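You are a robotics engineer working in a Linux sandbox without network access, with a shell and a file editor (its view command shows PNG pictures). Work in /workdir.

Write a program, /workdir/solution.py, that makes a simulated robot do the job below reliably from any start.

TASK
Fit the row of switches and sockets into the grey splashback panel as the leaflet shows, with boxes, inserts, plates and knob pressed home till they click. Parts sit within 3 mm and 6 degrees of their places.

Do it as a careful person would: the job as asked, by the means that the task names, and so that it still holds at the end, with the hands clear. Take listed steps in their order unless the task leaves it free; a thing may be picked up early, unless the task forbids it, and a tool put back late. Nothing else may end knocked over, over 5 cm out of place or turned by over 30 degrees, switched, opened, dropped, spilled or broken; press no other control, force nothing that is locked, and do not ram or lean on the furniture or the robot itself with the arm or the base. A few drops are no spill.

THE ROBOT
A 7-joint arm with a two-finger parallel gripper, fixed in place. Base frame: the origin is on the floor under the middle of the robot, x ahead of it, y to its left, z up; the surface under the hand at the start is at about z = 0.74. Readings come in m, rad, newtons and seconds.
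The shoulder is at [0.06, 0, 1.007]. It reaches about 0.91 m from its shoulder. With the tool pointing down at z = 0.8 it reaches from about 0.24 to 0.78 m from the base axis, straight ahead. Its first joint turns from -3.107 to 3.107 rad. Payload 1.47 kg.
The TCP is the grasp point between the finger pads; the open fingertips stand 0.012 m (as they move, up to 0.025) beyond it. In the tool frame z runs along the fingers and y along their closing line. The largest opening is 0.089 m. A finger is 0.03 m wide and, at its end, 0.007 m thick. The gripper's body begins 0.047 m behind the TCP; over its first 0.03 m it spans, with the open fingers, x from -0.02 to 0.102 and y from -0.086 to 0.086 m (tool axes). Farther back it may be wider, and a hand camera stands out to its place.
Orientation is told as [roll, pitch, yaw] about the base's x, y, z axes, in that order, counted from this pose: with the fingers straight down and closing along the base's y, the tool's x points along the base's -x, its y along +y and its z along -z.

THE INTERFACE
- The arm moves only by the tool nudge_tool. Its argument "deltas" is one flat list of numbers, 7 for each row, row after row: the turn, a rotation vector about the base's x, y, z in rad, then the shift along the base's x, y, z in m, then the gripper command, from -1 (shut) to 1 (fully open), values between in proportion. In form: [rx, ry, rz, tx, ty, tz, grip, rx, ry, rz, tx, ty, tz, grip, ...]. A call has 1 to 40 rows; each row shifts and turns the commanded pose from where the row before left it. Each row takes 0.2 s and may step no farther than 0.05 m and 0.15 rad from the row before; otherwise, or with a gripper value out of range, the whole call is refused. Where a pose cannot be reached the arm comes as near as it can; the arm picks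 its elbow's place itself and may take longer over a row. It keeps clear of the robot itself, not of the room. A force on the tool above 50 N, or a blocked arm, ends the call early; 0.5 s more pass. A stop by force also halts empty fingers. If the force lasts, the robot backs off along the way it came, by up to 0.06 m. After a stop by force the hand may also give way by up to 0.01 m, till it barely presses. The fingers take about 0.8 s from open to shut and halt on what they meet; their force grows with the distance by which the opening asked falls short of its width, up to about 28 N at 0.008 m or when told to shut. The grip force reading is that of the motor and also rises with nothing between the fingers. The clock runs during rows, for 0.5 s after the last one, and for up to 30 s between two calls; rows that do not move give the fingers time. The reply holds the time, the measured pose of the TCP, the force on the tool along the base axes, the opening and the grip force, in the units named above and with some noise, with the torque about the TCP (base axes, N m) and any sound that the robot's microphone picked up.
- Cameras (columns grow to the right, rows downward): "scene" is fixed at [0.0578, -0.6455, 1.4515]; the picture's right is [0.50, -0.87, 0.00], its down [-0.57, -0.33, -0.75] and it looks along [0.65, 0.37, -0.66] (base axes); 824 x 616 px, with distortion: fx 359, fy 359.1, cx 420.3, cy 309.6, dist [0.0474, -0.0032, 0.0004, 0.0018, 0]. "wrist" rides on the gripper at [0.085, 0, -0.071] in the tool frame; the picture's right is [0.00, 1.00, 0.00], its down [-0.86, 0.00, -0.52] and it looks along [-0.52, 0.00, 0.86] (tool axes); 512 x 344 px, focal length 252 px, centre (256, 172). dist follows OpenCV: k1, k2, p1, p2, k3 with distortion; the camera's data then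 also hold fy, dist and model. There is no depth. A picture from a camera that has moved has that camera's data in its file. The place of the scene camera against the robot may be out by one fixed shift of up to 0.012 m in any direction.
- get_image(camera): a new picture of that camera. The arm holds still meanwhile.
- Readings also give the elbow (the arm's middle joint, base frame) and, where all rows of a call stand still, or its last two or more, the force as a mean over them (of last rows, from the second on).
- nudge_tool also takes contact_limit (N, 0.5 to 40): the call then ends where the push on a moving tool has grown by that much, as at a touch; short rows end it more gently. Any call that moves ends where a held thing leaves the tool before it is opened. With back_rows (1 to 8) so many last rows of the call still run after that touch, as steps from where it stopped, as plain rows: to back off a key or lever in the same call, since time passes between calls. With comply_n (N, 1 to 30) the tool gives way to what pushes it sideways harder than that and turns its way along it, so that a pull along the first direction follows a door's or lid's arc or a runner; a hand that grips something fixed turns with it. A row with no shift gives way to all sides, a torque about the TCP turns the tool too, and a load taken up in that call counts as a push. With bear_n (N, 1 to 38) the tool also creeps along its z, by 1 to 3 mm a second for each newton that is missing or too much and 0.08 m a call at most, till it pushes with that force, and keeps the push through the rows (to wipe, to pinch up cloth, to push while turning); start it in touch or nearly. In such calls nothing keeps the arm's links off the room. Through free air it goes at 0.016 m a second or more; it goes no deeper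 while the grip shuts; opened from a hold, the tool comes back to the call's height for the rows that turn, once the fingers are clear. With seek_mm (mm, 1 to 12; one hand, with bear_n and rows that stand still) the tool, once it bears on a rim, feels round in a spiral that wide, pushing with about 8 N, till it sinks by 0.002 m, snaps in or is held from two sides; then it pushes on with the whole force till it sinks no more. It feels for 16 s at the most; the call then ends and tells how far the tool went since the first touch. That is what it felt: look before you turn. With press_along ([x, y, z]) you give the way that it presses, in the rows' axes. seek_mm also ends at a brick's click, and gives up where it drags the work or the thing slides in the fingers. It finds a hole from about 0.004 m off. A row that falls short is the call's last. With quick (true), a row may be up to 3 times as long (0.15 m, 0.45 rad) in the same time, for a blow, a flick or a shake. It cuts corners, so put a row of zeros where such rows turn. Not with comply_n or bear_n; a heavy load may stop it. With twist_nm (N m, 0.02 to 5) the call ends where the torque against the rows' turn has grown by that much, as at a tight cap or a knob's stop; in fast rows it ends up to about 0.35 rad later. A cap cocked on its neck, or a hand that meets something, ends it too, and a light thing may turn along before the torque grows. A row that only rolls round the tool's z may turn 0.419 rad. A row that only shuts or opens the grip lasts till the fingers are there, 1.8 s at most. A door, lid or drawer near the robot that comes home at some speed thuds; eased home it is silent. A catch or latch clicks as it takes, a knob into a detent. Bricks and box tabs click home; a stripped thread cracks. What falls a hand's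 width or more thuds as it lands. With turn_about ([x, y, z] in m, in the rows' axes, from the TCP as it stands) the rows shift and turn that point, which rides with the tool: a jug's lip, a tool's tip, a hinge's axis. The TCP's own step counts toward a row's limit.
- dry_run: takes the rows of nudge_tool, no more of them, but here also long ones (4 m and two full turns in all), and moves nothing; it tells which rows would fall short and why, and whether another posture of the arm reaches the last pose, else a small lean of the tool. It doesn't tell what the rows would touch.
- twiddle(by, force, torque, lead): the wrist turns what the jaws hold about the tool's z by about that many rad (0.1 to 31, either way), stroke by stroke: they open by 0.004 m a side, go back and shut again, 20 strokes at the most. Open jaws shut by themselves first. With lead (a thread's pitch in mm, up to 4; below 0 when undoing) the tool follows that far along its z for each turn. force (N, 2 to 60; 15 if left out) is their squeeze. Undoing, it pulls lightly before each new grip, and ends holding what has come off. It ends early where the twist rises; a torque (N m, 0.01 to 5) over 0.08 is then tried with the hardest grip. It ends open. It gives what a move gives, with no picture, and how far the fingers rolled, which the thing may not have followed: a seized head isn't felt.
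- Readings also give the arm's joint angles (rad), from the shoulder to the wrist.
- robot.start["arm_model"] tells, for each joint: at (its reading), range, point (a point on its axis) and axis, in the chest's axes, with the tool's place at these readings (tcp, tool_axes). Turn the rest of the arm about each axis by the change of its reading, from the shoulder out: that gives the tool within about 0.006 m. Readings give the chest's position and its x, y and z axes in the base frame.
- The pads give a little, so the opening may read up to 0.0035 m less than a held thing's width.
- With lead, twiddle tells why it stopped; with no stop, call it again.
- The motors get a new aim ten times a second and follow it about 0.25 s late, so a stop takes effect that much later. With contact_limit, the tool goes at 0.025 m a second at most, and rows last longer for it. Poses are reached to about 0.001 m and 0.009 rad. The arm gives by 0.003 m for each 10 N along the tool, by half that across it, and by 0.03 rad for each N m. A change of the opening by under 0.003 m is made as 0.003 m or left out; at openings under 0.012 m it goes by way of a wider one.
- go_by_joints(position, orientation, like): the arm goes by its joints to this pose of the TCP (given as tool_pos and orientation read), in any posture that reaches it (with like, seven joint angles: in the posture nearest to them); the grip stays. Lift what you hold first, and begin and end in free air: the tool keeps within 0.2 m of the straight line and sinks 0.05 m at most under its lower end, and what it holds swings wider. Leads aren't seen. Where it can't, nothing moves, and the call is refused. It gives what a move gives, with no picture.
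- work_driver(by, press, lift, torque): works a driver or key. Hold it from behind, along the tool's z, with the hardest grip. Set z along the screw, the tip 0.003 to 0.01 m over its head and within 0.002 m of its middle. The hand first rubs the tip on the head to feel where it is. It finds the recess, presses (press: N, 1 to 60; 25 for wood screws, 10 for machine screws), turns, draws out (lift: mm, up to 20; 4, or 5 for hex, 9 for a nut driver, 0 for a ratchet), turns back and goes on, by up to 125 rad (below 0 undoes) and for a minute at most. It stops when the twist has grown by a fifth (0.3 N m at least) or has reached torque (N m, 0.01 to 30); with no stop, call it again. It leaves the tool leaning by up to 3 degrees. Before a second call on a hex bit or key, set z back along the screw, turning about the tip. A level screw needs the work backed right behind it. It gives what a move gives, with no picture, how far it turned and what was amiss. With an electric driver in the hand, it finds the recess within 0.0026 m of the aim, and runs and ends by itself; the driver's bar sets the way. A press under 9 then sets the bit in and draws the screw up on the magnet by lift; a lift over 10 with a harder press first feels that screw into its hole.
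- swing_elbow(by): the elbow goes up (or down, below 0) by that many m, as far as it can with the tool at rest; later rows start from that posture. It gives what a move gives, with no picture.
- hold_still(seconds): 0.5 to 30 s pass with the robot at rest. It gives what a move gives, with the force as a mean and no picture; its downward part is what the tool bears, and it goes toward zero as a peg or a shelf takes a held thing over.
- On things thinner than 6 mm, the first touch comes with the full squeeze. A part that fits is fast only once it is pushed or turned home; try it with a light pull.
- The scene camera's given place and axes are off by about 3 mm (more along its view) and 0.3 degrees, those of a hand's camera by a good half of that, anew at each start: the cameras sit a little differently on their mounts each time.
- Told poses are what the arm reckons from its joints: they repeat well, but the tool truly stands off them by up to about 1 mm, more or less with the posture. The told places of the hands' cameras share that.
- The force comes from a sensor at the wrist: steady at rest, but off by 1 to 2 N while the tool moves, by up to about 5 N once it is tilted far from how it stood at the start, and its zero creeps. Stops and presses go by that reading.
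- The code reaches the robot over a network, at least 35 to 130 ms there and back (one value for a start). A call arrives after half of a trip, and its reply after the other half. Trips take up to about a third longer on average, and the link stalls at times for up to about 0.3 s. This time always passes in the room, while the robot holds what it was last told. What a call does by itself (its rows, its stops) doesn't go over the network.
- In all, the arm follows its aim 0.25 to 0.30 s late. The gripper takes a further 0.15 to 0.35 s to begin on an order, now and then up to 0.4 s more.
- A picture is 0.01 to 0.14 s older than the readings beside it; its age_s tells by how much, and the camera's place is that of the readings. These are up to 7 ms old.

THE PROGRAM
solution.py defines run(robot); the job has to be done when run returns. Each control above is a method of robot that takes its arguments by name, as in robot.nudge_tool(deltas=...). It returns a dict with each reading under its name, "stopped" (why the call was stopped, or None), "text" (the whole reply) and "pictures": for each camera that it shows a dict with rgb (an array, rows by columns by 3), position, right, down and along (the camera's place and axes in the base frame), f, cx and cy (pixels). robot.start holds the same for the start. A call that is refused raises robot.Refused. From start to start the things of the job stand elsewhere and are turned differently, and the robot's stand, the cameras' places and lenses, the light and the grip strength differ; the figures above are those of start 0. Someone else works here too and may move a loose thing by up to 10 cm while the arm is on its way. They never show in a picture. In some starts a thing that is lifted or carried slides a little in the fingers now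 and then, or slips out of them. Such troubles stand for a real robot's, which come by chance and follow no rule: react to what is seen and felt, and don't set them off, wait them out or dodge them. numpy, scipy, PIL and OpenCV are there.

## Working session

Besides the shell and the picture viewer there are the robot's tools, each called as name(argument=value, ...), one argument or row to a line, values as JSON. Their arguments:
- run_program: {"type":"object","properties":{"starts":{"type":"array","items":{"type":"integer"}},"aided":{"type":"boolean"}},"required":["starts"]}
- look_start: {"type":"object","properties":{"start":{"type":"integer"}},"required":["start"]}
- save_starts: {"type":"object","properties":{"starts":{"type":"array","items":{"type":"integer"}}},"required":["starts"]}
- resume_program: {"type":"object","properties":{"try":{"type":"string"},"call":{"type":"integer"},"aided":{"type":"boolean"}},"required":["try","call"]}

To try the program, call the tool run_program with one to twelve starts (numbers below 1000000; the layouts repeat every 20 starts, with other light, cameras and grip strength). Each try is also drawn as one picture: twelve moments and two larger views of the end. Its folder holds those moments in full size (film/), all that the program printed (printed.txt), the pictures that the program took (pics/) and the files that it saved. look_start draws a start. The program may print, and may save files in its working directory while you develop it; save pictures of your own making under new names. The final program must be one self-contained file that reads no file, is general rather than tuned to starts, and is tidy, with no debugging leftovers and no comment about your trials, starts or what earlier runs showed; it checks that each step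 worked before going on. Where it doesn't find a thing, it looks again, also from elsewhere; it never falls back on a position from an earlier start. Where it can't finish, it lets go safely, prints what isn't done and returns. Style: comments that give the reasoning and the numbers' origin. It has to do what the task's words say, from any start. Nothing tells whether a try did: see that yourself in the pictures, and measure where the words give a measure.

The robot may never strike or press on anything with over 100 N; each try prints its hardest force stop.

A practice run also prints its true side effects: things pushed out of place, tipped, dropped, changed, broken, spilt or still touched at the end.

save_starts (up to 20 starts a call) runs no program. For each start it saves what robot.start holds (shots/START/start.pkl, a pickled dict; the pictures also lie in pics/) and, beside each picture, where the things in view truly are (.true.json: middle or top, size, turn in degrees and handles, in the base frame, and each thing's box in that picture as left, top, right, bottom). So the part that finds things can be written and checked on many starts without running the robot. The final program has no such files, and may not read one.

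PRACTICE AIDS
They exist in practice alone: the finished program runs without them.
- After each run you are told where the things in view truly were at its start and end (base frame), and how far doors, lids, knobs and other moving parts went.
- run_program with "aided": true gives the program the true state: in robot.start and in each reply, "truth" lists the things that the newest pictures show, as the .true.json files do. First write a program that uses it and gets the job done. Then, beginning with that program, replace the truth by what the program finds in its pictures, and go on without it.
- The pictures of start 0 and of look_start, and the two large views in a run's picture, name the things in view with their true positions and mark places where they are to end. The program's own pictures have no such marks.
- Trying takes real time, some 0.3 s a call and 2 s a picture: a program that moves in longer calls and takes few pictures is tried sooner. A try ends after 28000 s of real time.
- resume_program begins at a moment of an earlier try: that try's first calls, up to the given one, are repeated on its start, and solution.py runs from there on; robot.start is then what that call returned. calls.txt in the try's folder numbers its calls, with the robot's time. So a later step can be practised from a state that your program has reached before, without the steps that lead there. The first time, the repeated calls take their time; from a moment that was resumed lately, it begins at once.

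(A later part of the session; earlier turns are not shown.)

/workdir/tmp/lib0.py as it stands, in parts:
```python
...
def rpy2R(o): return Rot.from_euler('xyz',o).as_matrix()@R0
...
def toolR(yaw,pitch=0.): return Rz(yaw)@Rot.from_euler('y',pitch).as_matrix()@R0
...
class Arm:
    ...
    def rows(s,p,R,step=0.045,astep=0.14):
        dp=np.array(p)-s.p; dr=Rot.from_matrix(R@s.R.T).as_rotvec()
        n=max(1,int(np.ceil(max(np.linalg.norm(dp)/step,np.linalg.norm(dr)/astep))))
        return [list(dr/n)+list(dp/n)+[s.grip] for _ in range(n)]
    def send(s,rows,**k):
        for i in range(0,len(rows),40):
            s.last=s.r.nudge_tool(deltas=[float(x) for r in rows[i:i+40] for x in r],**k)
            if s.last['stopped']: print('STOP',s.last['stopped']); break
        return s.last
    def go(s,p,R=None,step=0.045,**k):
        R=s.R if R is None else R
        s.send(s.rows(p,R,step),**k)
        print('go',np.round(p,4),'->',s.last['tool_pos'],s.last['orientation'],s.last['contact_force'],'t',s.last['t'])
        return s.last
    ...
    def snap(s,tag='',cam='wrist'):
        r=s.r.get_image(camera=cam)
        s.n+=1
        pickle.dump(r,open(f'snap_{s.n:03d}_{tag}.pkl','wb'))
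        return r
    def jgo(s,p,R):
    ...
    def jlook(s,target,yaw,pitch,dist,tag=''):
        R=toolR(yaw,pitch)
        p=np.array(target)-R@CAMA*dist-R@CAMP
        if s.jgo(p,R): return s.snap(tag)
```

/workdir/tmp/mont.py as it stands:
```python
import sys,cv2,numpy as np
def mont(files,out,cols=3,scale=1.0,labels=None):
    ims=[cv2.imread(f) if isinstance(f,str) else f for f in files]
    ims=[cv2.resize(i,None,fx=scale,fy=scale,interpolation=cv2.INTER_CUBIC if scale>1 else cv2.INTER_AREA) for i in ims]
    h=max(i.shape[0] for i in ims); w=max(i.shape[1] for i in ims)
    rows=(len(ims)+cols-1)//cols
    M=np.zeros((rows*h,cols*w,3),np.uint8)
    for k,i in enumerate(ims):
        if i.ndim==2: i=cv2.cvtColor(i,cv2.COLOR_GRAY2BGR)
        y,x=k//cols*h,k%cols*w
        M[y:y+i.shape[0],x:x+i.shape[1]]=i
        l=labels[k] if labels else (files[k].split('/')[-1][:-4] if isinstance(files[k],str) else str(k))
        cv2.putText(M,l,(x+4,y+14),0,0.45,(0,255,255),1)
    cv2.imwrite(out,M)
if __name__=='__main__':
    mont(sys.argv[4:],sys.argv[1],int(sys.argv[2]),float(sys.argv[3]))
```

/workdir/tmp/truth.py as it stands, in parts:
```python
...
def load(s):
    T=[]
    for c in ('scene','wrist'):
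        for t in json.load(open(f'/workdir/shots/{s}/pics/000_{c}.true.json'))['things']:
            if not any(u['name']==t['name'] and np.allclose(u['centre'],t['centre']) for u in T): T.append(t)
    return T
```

View /workdir/tmp/a.png

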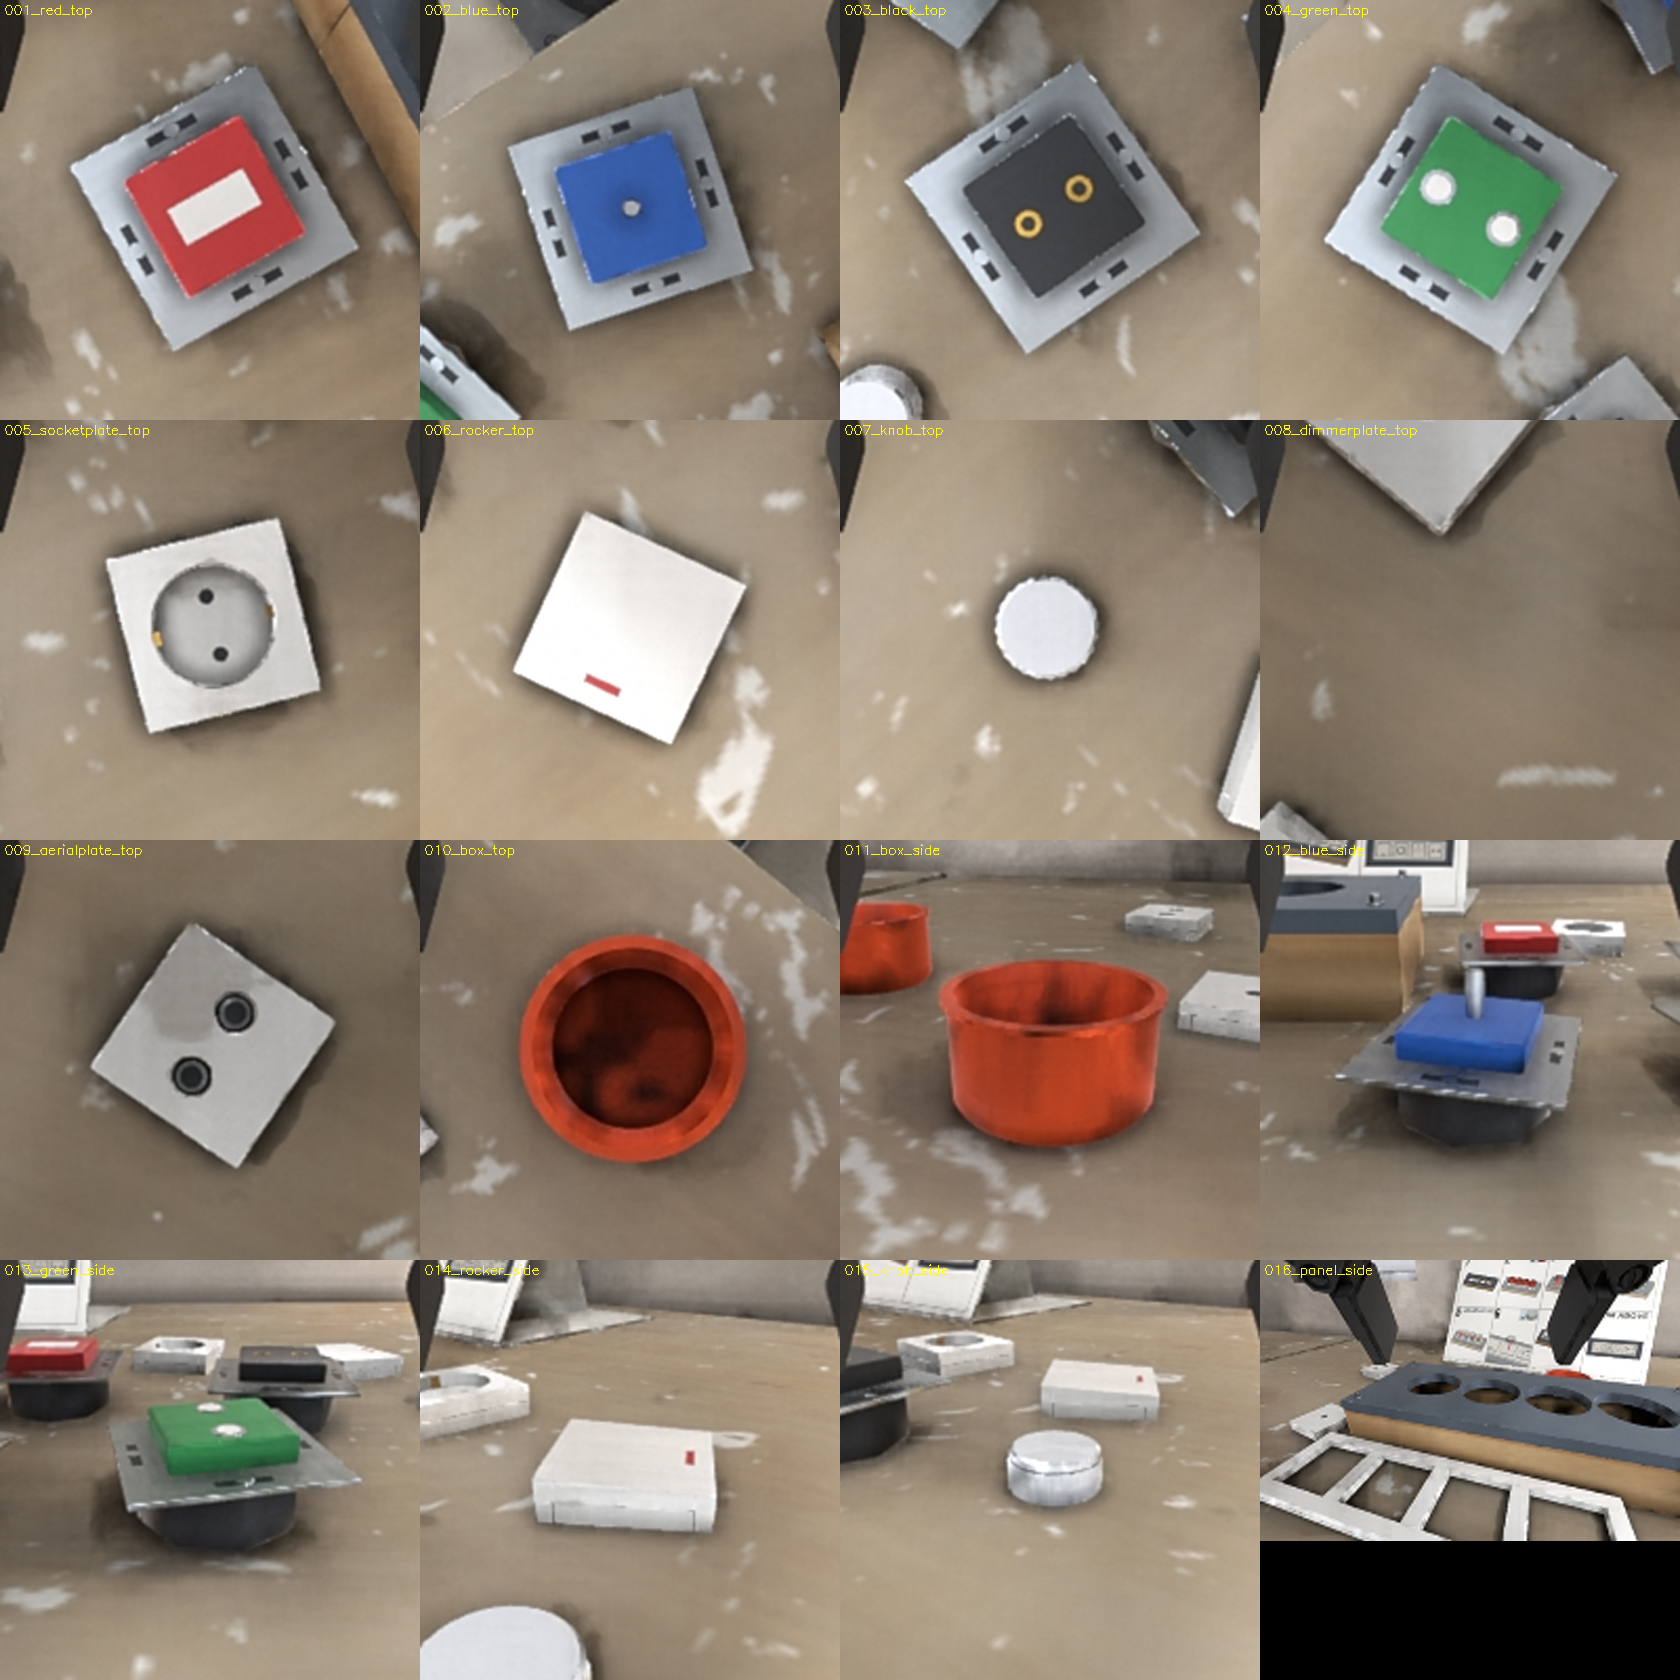

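```bash
cd /workdir; cat tmp/lib0.py tmp/kin.py > solution.py; cat >> solution.py <<'E'
def run(robot):
    a=Arm(robot)
    c=np.array([0.57,0.04,0.795])
    for yaw,pitch,d in ((np.pi,0.544,0.25),(np.pi,0.0,0.25),(np.pi/2,0.544,0.25),(np.pi/2,0.0,0.25),(0.4,0,0.25),(0.4,-0.3,0.25),(-np.pi/2,0.0,0.25),(-np.pi/2,0.544,0.25),(np.pi,0.544,0.2),(np.pi,0.3,0.2)):
        a.jlook(c,yaw,pitch,d,'cal')
    a.jlook([0.454,0.041,0.752],np.pi,0.544,0.22,'frame')
    a.jlook([0.454,0.041,0.752],np.pi,0.0,0.22,'frame')
    R=toolR(np.pi)
    a.go([0.525,0.04,0.87],R)
    a.grip=-1; r=a.send([[0,0,0,0,0,0,-1]]); print(r['text'])
    a.snap('shut')
    r=a.send([[0,0,0,0,0,-0.02,-1]]*4,contact_limit=4); print(r['text'])
    r=robot.hold_still(seconds=0.5); print(r['text'])
    r=a.send([[0,0,0,0,0,0.0,-1]]); print(r['text'])
    r=a.send([[0,0,0,0,0,0.01,-1]]); print(r['text'])
    r=a.send([[0,0,0,0,0,-0.001,-1]]*20,contact_limit=4); print(r['text'])
    r=a.send([[0,0,0,0,0,0.0,-1]]*5,bear_n=20); print(r['text'])
    r=a.send([[0,0,0,0,0,0.0,-1]]*5); print(r['text'])
    r=a.send([[0,0,0,0,0,0.02,-1]]); print(r['text'])
    a.go([0.525,0.04,0.87],R)
    a.go([0.454,0.0765,0.87],R)
    a.go([0.454,0.0765,0.78],R)
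    r=a.send([[0,0,0,0,0,-0.001,-1]]*25,contact_limit=4); print(r['text'])
    a.go([0.454,0.0765,0.9],R)
    for g in (-0.8,-0.5,0,0.25,0.5,0.75,1):
        r=a.send([[0,0,0,0,0,0,g]]); print(g,r['opening'],r['finger_force'],r['t']); a.snap('open%.2f'%g)
E
```

```text
(no output)
```

run_program(
  starts=[16],
  aided=true,
)

```text
start 16: the program ran to its end; ended at 63 s after 54 calls; force stops 0; side effects: none; picture: runs/006_start16/film.png
truly, at the start (base frame, m): cover frame middle [0.454, 0.041, 0.746], turned -90.0 degrees; flush box middle [0.424, 0.292, 0.758], turned 142.0 degrees; flush box middle [0.426, 0.444, 0.758], turned 173.0 degrees; flush box middle [0.701, -0.085, 0.758], turned -21.0 degrees; flush box middle [0.523, 0.43, 0.758], turned 12.0 degrees; red light switch insert middle [0.556, -0.262, 0.758], turned 91.0 degrees; blue dimmer insert middle [0.414, -0.235, 0.766], turned 75.0 degrees; black socket insert middle [0.531, -0.385, 0.758], turned -94.0 degrees; green aerial insert middle [0.43, -0.351, 0.758], turned 14.0 degrees; rocker plate middle [0.642, -0.447, 0.748], turned 28.0 degrees; dimmer plate middle [0.593, 0.287, 0.746], turned 171.0 degrees; socket plate middle [0.662, -0.327, 0.748], turned -14.0 degrees; aerial plate middle [0.705, 0.281, 0.748], turned 169.0 degrees; dimmer knob middle [0.548, -0.482, 0.747], turned 139.0 degrees
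truly, at the end (base frame, m): cover frame middle [0.454, 0.041, 0.746], turned -90.0 degrees; flush box middle [0.424, 0.292, 0.758], turned 142.0 degrees; flush box middle [0.426, 0.444, 0.758], turned 173.0 degrees; flush box middle [0.701, -0.085, 0.758], turned -21.0 degrees; flush box middle [0.523, 0.43, 0.758], turned 12.0 degrees; red light switch insert middle [0.556, -0.262, 0.758], turned 91.0 degrees; blue dimmer insert middle [0.414, -0.235, 0.766], turned 75.0 degrees; black socket insert middle [0.531, -0.385, 0.758], turned -94.0 degrees; green aerial insert middle [0.43, -0.351, 0.758], turned 14.0 degrees; rocker plate middle [0.642, -0.447, 0.748], turned 28.0 degrees; dimmer plate middle [0.593, 0.287, 0.746], turned 171.0 degrees; socket plate middle [0.662, -0.327, 0.748], turned -14.0 degrees; aerial plate middle [0.705, 0.281, 0.748], turned 169.0 degrees; dimmer knob middle [0.548, -0.482, 0.747], turned 139.0 degrees
, 0.23, -0.01]
opening: 0.0
finger_force: 22.8
joint angles: [0.091, 0.215, -0.005, 2.236, 0.003, 0.693, 0.075]
elbow: [0.1731, 0.0099, 1.282]
joints allow a turn about the tool's z of: [3.142, -3.84]
chest position: [-0.0006, 0.0001, 1.0071]
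chest axes: [[1.0, 0.0, 0.0006], [0.0, 1.0, 0.0], [-0.0006, 0.0, 1.0]]
t: 45.1
tool_pos: [0.5255, 0.0404, 0.8216]
orientation: [-0.002, 0.0, -3.135]
contact_force: [-10.6, -1.1, 20.6]
mean force: [-10.63, -1.06, 20.64]
wrist_torque: [0.01, 0.23, 0.0]
opening: 0.0
finger_force: 22.6
joint angles: [0.091, 0.215, -0.005, 2.236, 0.003, 0.693, 0.075]
elbow: [0.1731, 0.0099, 1.282]
joints allow a turn about the tool's z of: [3.142, -3.84]
chest position: [-0.0006, 0.0001, 1.0071]
chest axes: [[1.0, 0.0, 0.0006], [0.0, 1.0, 0.0], [-0.0006, 0.0, 1.0]]
t: 45.9
tool_pos: [0.5255, 0.0398, 0.8319]
orientation: [-0.002, 0.0, -3.135]
contact_force: [-0.4, 0.1, 0.0]
wrist_torque: [-0.01, -0.06, 0.0]
opening: 0.0
finger_force: 22.4
joint angles: [0.091, 0.19, -0.005, 2.231, 0.003, 0.721, 0.075]
elbow: [0.1661, 0.009, 1.2851]
joints allow a turn about the tool's z of: [3.142, -3.142]
chest position: [-0.0001, 0.0001, 1.0071]
chest axes: [[1.0, 0.0, 0.0], [0.0, 1.0, 0.0], [0.0, 0.0, 1.0]]
go [0.525 0.04  0.87 ] -> [0.5245, 0.0408, 0.87] [-0.002, 0.0, 3.14] [-0.4, -0.4, -0.1] t 46.7
go [0.454  0.0765 0.87  ] -> [0.4533, 0.0755, 0.8699] [0.0, 0.004, 3.14] [0.0, 0.3, 0.0] t 47.6
go [0.454  0.0765 0.78  ] -> [0.4545, 0.0769, 0.7801] [0.004, -0.005, 3.14] [-0.3, -0.4, -0.2] t 48.8
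STOP stopped in row 17: the force on the tool changed by as much as was asked; the commanded pose now lies on the row's line, as far along as the tool got
t: 52.8
tool_pos: [0.4549, 0.0768, 0.7648]
orientation: [0.004, -0.003, 3.14]
contact_force: [-0.3, 0.0, 0.1]
wrist_torque: [-0.01, -0.04, -0.01]
opening: 0.0
finger_force: 22.4
joint angles: [0.147, 0.188, 0.044, 2.496, -0.023, 0.461, 0.213]
elbow: [0.1648, 0.0178, 1.2849]
joints allow a turn about the tool's z of: [2.967, -4.014]
chest position: [-0.0001, 0.0001, 1.0071]
chest axes: [[1.0, 0.0, 0.0], [0.0, 1.0, 0.0], [0.0, 0.0, 1.0]]
stopped in row 17: the force on the tool changed by as much as was asked; the commanded pose now lies on the row's line, as far along as the tool got
go [0.454  0.0765 0.9   ] -> [0.4537, 0.077, 0.9003] [0.0, 0.0, 3.14] [0.5, 0.5, -0.1] t 54.2
-0.8 0.0099 0.0 55.4
-0.5 0.022 0.1 56.6
0 0.0448 0.0 58.1
0.25 0.0559 0.0 59.3
0.5 0.0669 0.1 60.5
0.75 0.0779 0.2 61.8
1 0.0889 0.1 63.0
```

```bash
cd /workdir; grep -v -E "^(joint|elbow|chest|orientation|wrist_t)" runs/006_start16/printed.txt | cut -c1-200 | sed -n 1,75p;  python3 - <<'E'
import glob,cv2,sys,pickle
sys.path.insert(0,'tmp')
from mont import mont
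f=sorted(glob.glob('runs/006_start16/snap*.pkl'))
ims=[];L=[]
for x in f:
    r=pickle.load(open(x,'rb')); im=r['pictures']['wrist']['rgb'][:,:,::-1].copy()
    ims.append(im); L.append(x.split('/')[-1][5:-4])
print(L)
mont([ims[i] for i in (0,1,3,5,8,10,11,12,16)],'tmp/a.png',3,1.0)
E
```

```text
jgo [0.534  0.04   0.9403] -> [0.5341, 0.0396, 0.9404] [0.002, 0.546, -3.142] [0.049, -0.215, 0.03, 2.585, -0.164, 0.229, 0.23] [ 0.04 -0.21  0.04  2.58 -0.15  0.23  0.22] t 3.7 None
jgo [0.6144 0.04   0.9379] -> [0.6144, 0.0405, 0.9377] [0.002, 0.004, -3.141] [0.058, 0.307, 0.019, 1.735, -0.009, 1.098, 0.079] [ 0.08  0.31 -0.01  1.73  0.    1.1   0.07] t 5.5 None
jgo [0.57   0.076  0.9403] -> [0.5705, 0.0762, 0.9408] [0.0, 0.543, 1.574] [0.375, 0.309, -0.016, 1.765, -0.518, 1.312, 2.126] [ 0.36  0.31 -0.    1.77 -0.52  1.31  2.13] t 8.7 None
jgo [ 0.57   -0.0044  0.9379] -> [0.5701, -0.0037, 0.9383] [0.002, -0.001, 1.573] [-0.047, 0.161, 0.042, 1.93, -0.005, 1.052, 1.566] [-0.05  0.16  0.05  1.93 -0.01  1.05  1.57] t 10.9 None
jgo [0.5291 0.0227 0.9379] -> [0.529, 0.0234, 0.9382] [-0.003, 0.002, 0.403] [0.04, 0.03, 0.01, 2.093, -0.003, 1.019, 2.791] [ 0.11  0.03 -0.07  2.09  0.    1.02  2.79] t 13.9 None
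jgo [0.492  0.007  0.9184] -> [0.4921, 0.0068, 0.9184] [0.0, -0.3, 0.401] [0.023, -0.229, -0.044, 2.524, 0.206, 0.581, 2.562] [-0.01 -0.23 -0.02  2.52  0.22  0.58  2.56] t 15.3 None
jgo [0.57   0.0844 0.9379] -> [0.5701, 0.0848, 0.9379] [-0.002, -0.002, -1.569] [0.162, 0.185, 0.003, 1.899, -0.002, 1.059, -1.407] [ 0.22  0.18 -0.06  1.9   0.01  1.06 -1.42] t 20.6 None
jgo [0.57   0.004  0.9403] -> [0.5701, 0.0038, 0.9397] [-0.002, 0.545, -1.574] [-0.161, 0.236, -0.056, 1.88, 0.583, 1.218, -2.042] [-0.2   0.23 -0.01  1.88  0.57  1.21 -2.04] t 22.1 None
jgo [0.534  0.04   0.8903] -> [0.5341, 0.0406, 0.8897] [-0.004, 0.545, 3.14] [-0.002, -0.08, 0.049, 2.625, -0.312, 0.058, 0.354] [-0.03 -0.08  0.08  2.62 -0.31  0.06  0.35] t 25.6 None
jgo [0.5581 0.04   0.8961] -> [0.5582, 0.0399, 0.8959] [-0.004, 0.297, 3.138] [0.054, 0.023, 0.03, 2.339, -0.051, 0.485, 0.129] [ 0.09  0.02 -0.01  2.34 -0.05  0.48  0.13] t 27.0 None
jgo [0.418  0.041  0.8673] -> [0.4175, 0.041, 0.8671] [0.002, 0.545, 3.142] [-0.038, -0.429, 0.148, 3.03, -0.197, -0.005, 0.312] [-0.04 -0.43  0.15  3.03 -0.16 -0.01  0.28] t 28.6 None
jgo [0.4829 0.041  0.8692] -> [0.4829, 0.0407, 0.8691] [0.002, 0.0, 3.138] [0.099, -0.007, -0.003, 2.354, -0.002, 0.796, 0.101] [ 0.1  -0.01 -0.01  2.35  0.    0.8   0.1 ] t 30.3 None
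go [0.525 0.04  0.87 ] -> [0.5252, 0.0401, 0.8694] [0.002, -0.004, -3.136] [-0.3, 0.1, -0.3] t 31.1
t: 33.3
tool_pos: [0.5252, 0.0404, 0.8698]
contact_force: [-0.2, 0.1, -0.1]
mean force: [-0.24, 0.08, -0.1]
opening: 0.0
finger_force: 22.8
STOP stopped in row 3: the force on the tool changed by as much as was asked; the commanded pose now lies on the row's line, as far along as the tool got
t: 36.3
tool_pos: [0.5254, 0.0404, 0.8216]
contact_force: [-0.6, 0.0, 1.0]
opening: 0.0
finger_force: 23.2
stopped in row 3: the force on the tool changed by as much as was asked; the commanded pose now lies on the row's line, as far along as the tool got
t: 37.4
tool_pos: [0.5253, 0.0404, 0.8216]
contact_force: [-0.4, 0.0, 0.3]
mean force: [-0.4, 0.05, 0.47]
opening: 0.0
finger_force: 22.8
t: 38.1
tool_pos: [0.5254, 0.0404, 0.8216]
contact_force: [-0.3, 0.1, 0.3]
mean force: [-0.43, 0.04, 0.34]
opening: 0.0
finger_force: 22.8
t: 38.9
tool_pos: [0.5246, 0.0403, 0.8312]
contact_force: [-0.4, 0.0, -0.1]
opening: 0.0
finger_force: 23.0
STOP stopped in row 12: the force on the tool changed by as much as was asked; the commanded pose now lies on the row's line, as far along as the tool got
t: 41.9
tool_pos: [0.5253, 0.0404, 0.8216]
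contact_force: [-0.5, -0.2, 0.5]
opening: 0.0
finger_force: 23.0
stopped in row 12: the force on the tool changed by as much as was asked; the commanded pose now lies on the row's line, as far along as the tool got
t: 43.5
tool_pos: [0.5255, 0.0404, 0.8216]
contact_force: [-10.6, -1.0, 20.4]
mean force: [-9.28, -0.93, 17.79]
opening: 0.0
finger_force: 22.8
t: 45.1
tool_pos: [0.5255, 0.0404, 0.8216]
contact_force: [-10.6, -1.1, 20.6]
mean force: [-10.63, -1.06, 20.64]
opening: 0.0
finger_force: 22.6
t: 45.9
tool_pos: [0.5255, 0.0398, 0.8319]
contact_force: [-0.4, 0.1, 0.0]
opening: 0.0
finger_force: 22.4
go [0.525 0.04  0.87 ] -> [0.5245, 0.0408, 0.87] [-0.002, 0.0, 3.14] [-0.4, -0.4, -0.1] t 46.7
go [0.454  0.0765 0.87  ] -> [0.4533, 0.0755, 0.8699] [0.0, 0.004, 3.14] [0.0, 0.3, 0.0] t 47.6
go [0.454  0.0765 0.78  ] -> [0.4545, 0.0769, 0.7801] [0.004, -0.005, 3.14] [-0.3, -0.4, -0.2] t 48.8
STOP stopped in row 17: the force on the tool changed by as much as was asked; the commanded pose now lies on the row's line, as far along as the tool got
t: 52.8
tool_pos: [0.4549, 0.0768, 0.7648]
contact_force: [-0.3, 0.0, 0.1]
opening: 0.0
['001_cal', '002_cal', '003_cal', '004_cal', '005_cal', '006_cal', '007_cal', '008_cal', '009_cal', '010_cal', '011_frame', '012_frame', '013_shut', '014_open-0.80', '015_open-0.50', '016_open0.00', '017_open0.25', '018_open0.50', '019_open0.75', '020_open1.00']
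```

View /workdir/tmp/a.png

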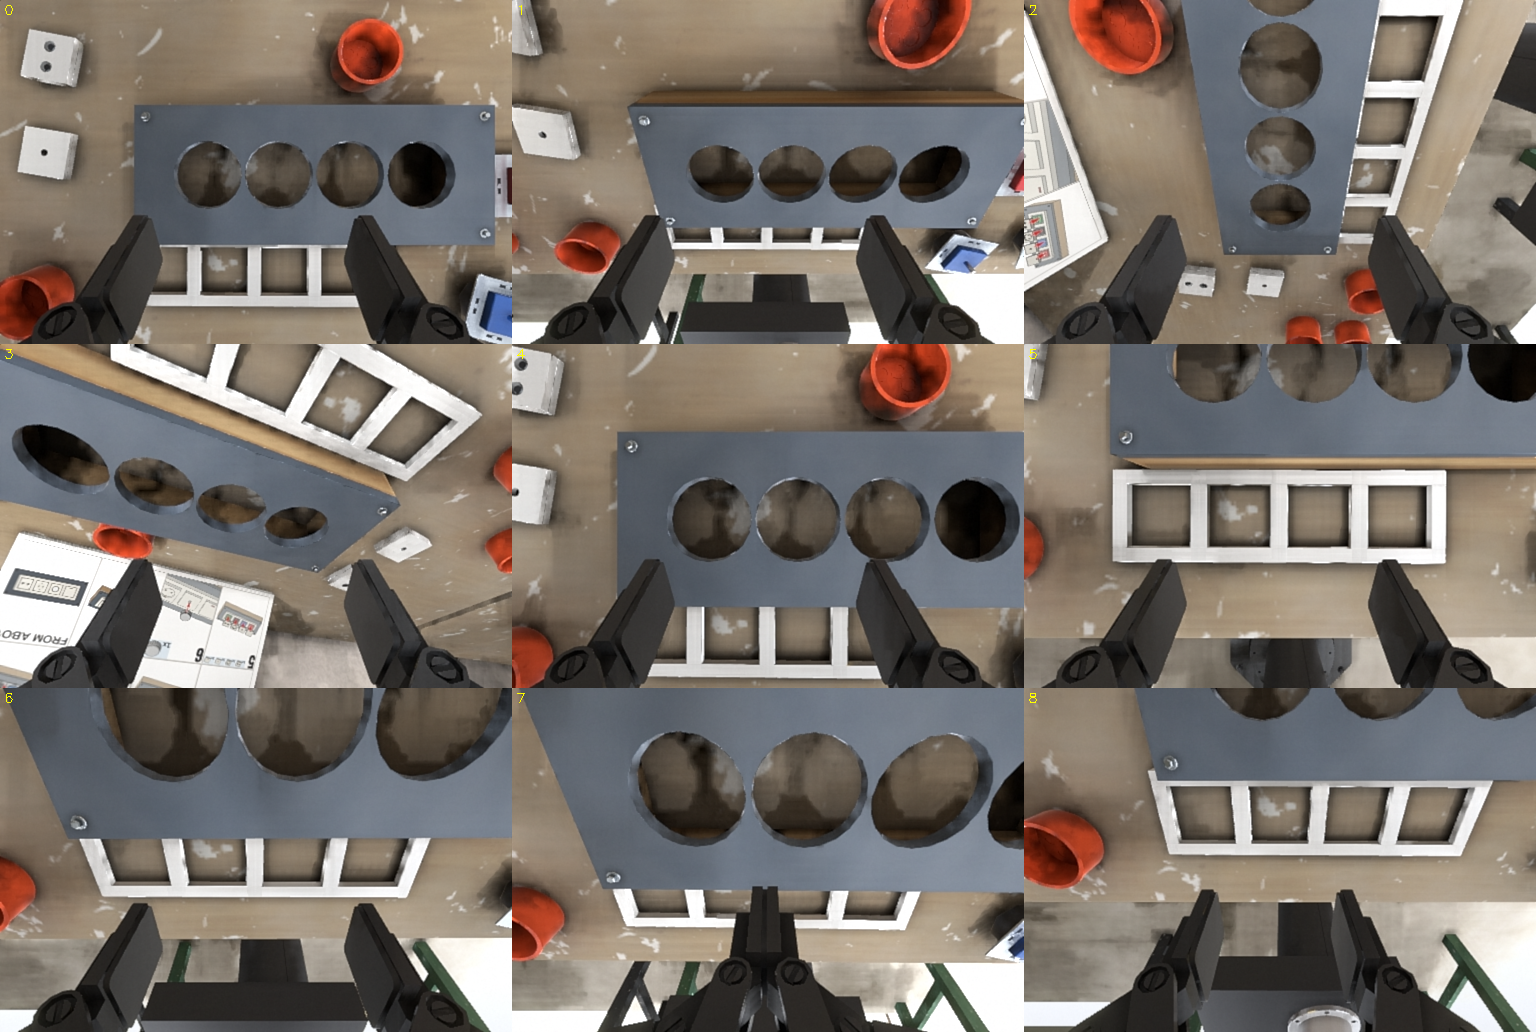

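```bash
cd /workdir; cat tmp/lib0.py tmp/kin.py > solution.py; cat >> solution.py <<'E'
def run(robot):
    a=Arm(robot)
    sc=robot.start['pictures']['scene']
    C=sc['position']; al=sc['along']
    tgt=C+al*0.3
    # tool x along the view, then tool y along the view
    for mode in (0,1):
        ok=False
        for ang in np.radians([0,30,-30,60,-60,90,-90,120,-120,150,-150,180]):
            z=np.cos(ang)*sc['right']+np.sin(ang)*sc['down']
            for sg in (1,-1):
                if mode==0: x=sg*al; y=np.cross(z,x)
                else: y=sg*al; x=np.cross(y,z)
                R=np.array([x,y,z]).T
                R=Rot.from_matrix(R).as_matrix()
                if mode==0 and sg==-1: continue
                if a.jgo(tgt+0.06*z,R): ok=True; break
            if ok: break
        for g in ((1,0.25,-1) if mode==0 else (-1,)):
            a.grip=g; a.send([[0,0,0,0,0,0,g]]); r=a.snap('hand',cam='scene'); pickle.dump(a.last,open(f'pose_{a.n}.pkl','wb'))
    a.jgo(np.array([0.5,0,0.95]),toolR(np.pi))
    rng=np.random.default_rng(0)
    for k in range(5):
        p=np.array([0.55,0,0.92])+rng.uniform(-.05,.05,3); R=toolR(np.pi+rng.uniform(-.3,.3))
        for i in range(4):
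            a.send(a.rows(p,R))
            print(k,i,np.round((a.p-p)*1000,1),np.round(Rot.from_matrix(a.R@R.T).as_rotvec()*1000,1))
        for i in range(3):
            a.send([[0,0,0,0,0,-0.005,a.grip]]*2); p=p-[0,0,0.01]
            print('   down',np.round((a.p-p)*1000,1),np.round(Rot.from_matrix(a.R@R.T).as_rotvec()*1000,1))
E
```

```text
(no output)
```

run_program(
  starts=[15],
)

```text
start 15: the program ran to its end; ended at 51 s after 46 calls; force stops 0; side effects: none; picture: runs/007_start15/film.png
truly, at the start (base frame, m): cover frame middle [0.477, -0.07, 0.746], turned -94.0 degrees; flush box middle [0.519, 0.159, 0.758], turned -73.0 degrees; flush box middle [0.465, 0.272, 0.758], turned 108.0 degrees; flush box middle [0.727, 0.085, 0.758], turned 115.0 degrees; flush box middle [0.529, 0.433, 0.758], turned 23.0 degrees; red light switch insert middle [0.47, -0.565, 0.758], turned 29.0 degrees; blue dimmer insert middle [0.464, -0.299, 0.766], turned 90.0 degrees; black socket insert middle [0.586, -0.405, 0.758], turned -63.0 degrees; green aerial insert middle [0.479, -0.45, 0.758], turned -4.0 degrees; rocker plate middle [0.748, -0.036, 0.748], turned -8.0 degrees; dimmer plate middle [0.663, 0.254, 0.746], turned 46.0 degrees; socket plate middle [0.718, -0.273, 0.748], turned 149.0 degrees; aerial plate middle [0.733, 0.381, 0.748], turned 75.0 degrees; dimmer knob middle [0.785, -0.442, 0.747], turned -159.0 degrees
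truly, at the end (base frame, m): cover frame middle [0.477, -0.07, 0.746], turned -94.0 degrees; flush box middle [0.519, 0.159, 0.758], turned -73.0 degrees; flush box middle [0.465, 0.272, 0.758], turned 108.0 degrees; flush box middle [0.727, 0.085, 0.758], turned 115.0 degrees; flush box middle [0.529, 0.433, 0.758], turned 23.0 degrees; red light switch insert middle [0.47, -0.565, 0.758], turned 29.0 degrees; blue dimmer insert middle [0.464, -0.299, 0.766], turned 90.0 degrees; black socket insert middle [0.586, -0.405, 0.758], turned -63.0 degrees; green aerial insert middle [0.479, -0.45, 0.758], turned -4.0 degrees; rocker plate middle [0.748, -0.036, 0.748], turned -8.0 degrees; socket plate middle [0.718, -0.273, 0.748], turned 149.0 degrees; dimmer knob middle [0.785, -0.442, 0.747], turned -159.0 degrees; leaflet middle [0.913, -0.151, 0.873], turned -95.0 degrees
jgo [ 0.5224 -0.4073  1.1814] -> [0.5225, -0.4072, 1.1811] [1.569, -1.103, -2.091] [0.253, 0.735, -1.592, 2.096, -0.623, -1.206, -1.499] [-0.62  0.13 -0.33  2.21 -0.57 -0.86 -2.23] t 4.1 None
jgo [ 0.5224 -0.4073  1.1814] -> [0.5227, -0.4076, 1.1814] [-1.571, -0.47, 1.049] [1.021, -0.405, -1.707, 2.276, -0.253, -0.709, 1.827] [ 1.02 -0.4  -1.71  2.28 -0.26 -0.71  1.84] t 12.8 None
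jgo [0.5  0.   0.95] -> [0.4997, -0.0, 0.9498] [-0.002, 0.0, -3.137] [0.03, -0.08, -0.03, 2.182, -0.002, 1.04, -0.003] [-0.   -0.08  0.    2.18 -0.    1.04 -0.  ] t 16.6 None
0 0 [ 0.1 -0.3  0.1] [-0.4  2.2 -3.5]
0 1 [-0.2 -0.1  0.1] [-2.3  2.8 -3.5]
0 2 [-0.2 -0.1  0.1] [-2.3  2.8 -3.5]
0 3 [ 0.3  0.7 -0.1] [ 0.3 -9.5  5.5]
   down [ 0.1  0.6 -0.6] [ 0.3 -9.5  5.5]
   down [0.6 0.5 0. ] [ 0.3 -9.5  5.5]
   down [0.3 0.5 0.1] [ 0.3 -9.5  5.5]
1 0 [-0.1 -0.8  0.3] [-2.3  1.7 -1.1]
1 1 [0.4 0.5 0. ] [-2.4  2.7 -3.1]
1 2 [0.4 0.3 0.1] [ 5.5 -3.3  4.9]
1 3 [-0.6 -0.4  0. ] [-2.3  1.7 -3.1]
   down [-0.4 -0.8 -0.8] [-2.5  3.7 -3.1]
   down [-0.9 -0.2 -0.6] [-2.5  3.7 -3.1]
   down [-0.6  0.  -0.7] [-2.5  3.7 -3.1]
2 0 [-0.4  0.1 -0.3] [-1.2 -3.8  4.8]
2 1 [ 0.5 -0.5  0.3] [ 3.4  4.2 -3.2]
2 2 [-0.5  0.4 -0.3] [-1.2 -3.8 -1.2]
2 3 [ 0.4 -0.6  0.1] [-0.9 -2.9 -3.2]
   down [ 0.2 -0.3  0.3] [0.  0.  1.8]
   down [ 0.  -0.4  0.4] [0.  0.  1.8]
   down [ 0.3 -0.4  0.5] [0.  0.  1.8]
3 0 [-0.2  0.4 -0.4] [2.3 1.6 1. ]
3 1 [-0.4  0.1  0.8] [ 0.  0. -1.]
3 2 [ 0.5 -0.4 -0.6] [ 0.  0. -1.]
3 3 [-0.4  0.1  0. ] [ 0.  0. -1.]
   down [-0.3  0.2  0.2] [ 0.  0. -1.]
   down [-0.1  0.3  0. ] [ 0.  0. -1.]
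   down [0.3 0.3 0.2] [ 0.  0. -1.]
4 0 [-0.4  0.1 -0.1] [0.1 2.  0.8]
4 1 [-0.3 -0.   0.2] [0.  0.  0.8]
4 2 [ 0.5 -0.5 -0.1] [0.  0.  0.8]
4 3 [-0.5 -0.   0.3] [ 0.   0.  -0.2]
   down [-0.1  0.1  0.1] [ 0.   0.  -0.2]
   down [-0.2  0.3 -0.5] [0.1 2.  0.8]
   down [ 0.2  0.2 -0.3] [0.1 2.  0.8]
```

```bash
cd /workdir; cat > tmp/handfit.py <<'E'
import glob,cv2,sys,pickle,numpy as np
sys.path.insert(0,'tmp')
from mont import mont
exec(open('tmp/lib0.py').read())
ims=[]
for n,mode in ((1,0),(2,0),(3,0),(4,1)):
    r=pickle.load(open(f'runs/007_start15/snap_{n:03d}_hand.pkl','rb')); ps=pickle.load(open(f'runs/007_start15/pose_{n}.pkl','rb'))
    c=r['pictures']['scene']; p=np.array(ps['tool_pos']); R=rpy2R(ps['orientation'])
    a,z=np.meshgrid(np.arange(-0.13,0.13,0.0005),np.arange(-0.25,0.05,0.0005))
    P=p+a[...,None]*R[:,1 if mode==0 else 0]+z[...,None]*R[:,2]
    Q=(P-c['position'])@np.array([c['right'],c['down'],c['along']]).T
    K=np.array([[c['f'],0,c['cx']],[0,c['fy'],c['cy']],[0,0,1]])
    uv,_=cv2.projectPoints(Q.reshape(-1,3),np.zeros(3),np.zeros(3),K,np.array(c['dist']))
    uv=uv.reshape(*a.shape,2).astype(np.float32)
    im=cv2.remap(c['rgb'][:,:,::-1],uv[...,0],uv[...,1],cv2.INTER_CUBIC)
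    im=(255*(im/255.)**0.6).astype(np.uint8)
    for k in range(0,520,40): cv2.line(im,(k+20,0),(k+20,600),(0,200,0) if k!=240 else (0,0,255),1)
    for k in range(20,600,40): cv2.line(im,(0,k),(520,k),(0,200,0) if k!=500 else (0,0,255),1)
    ims.append(im)
mont(ims,'tmp/a.png',2,1.3)
E
python3 tmp/handfit.py
```

```text
(no output)
```

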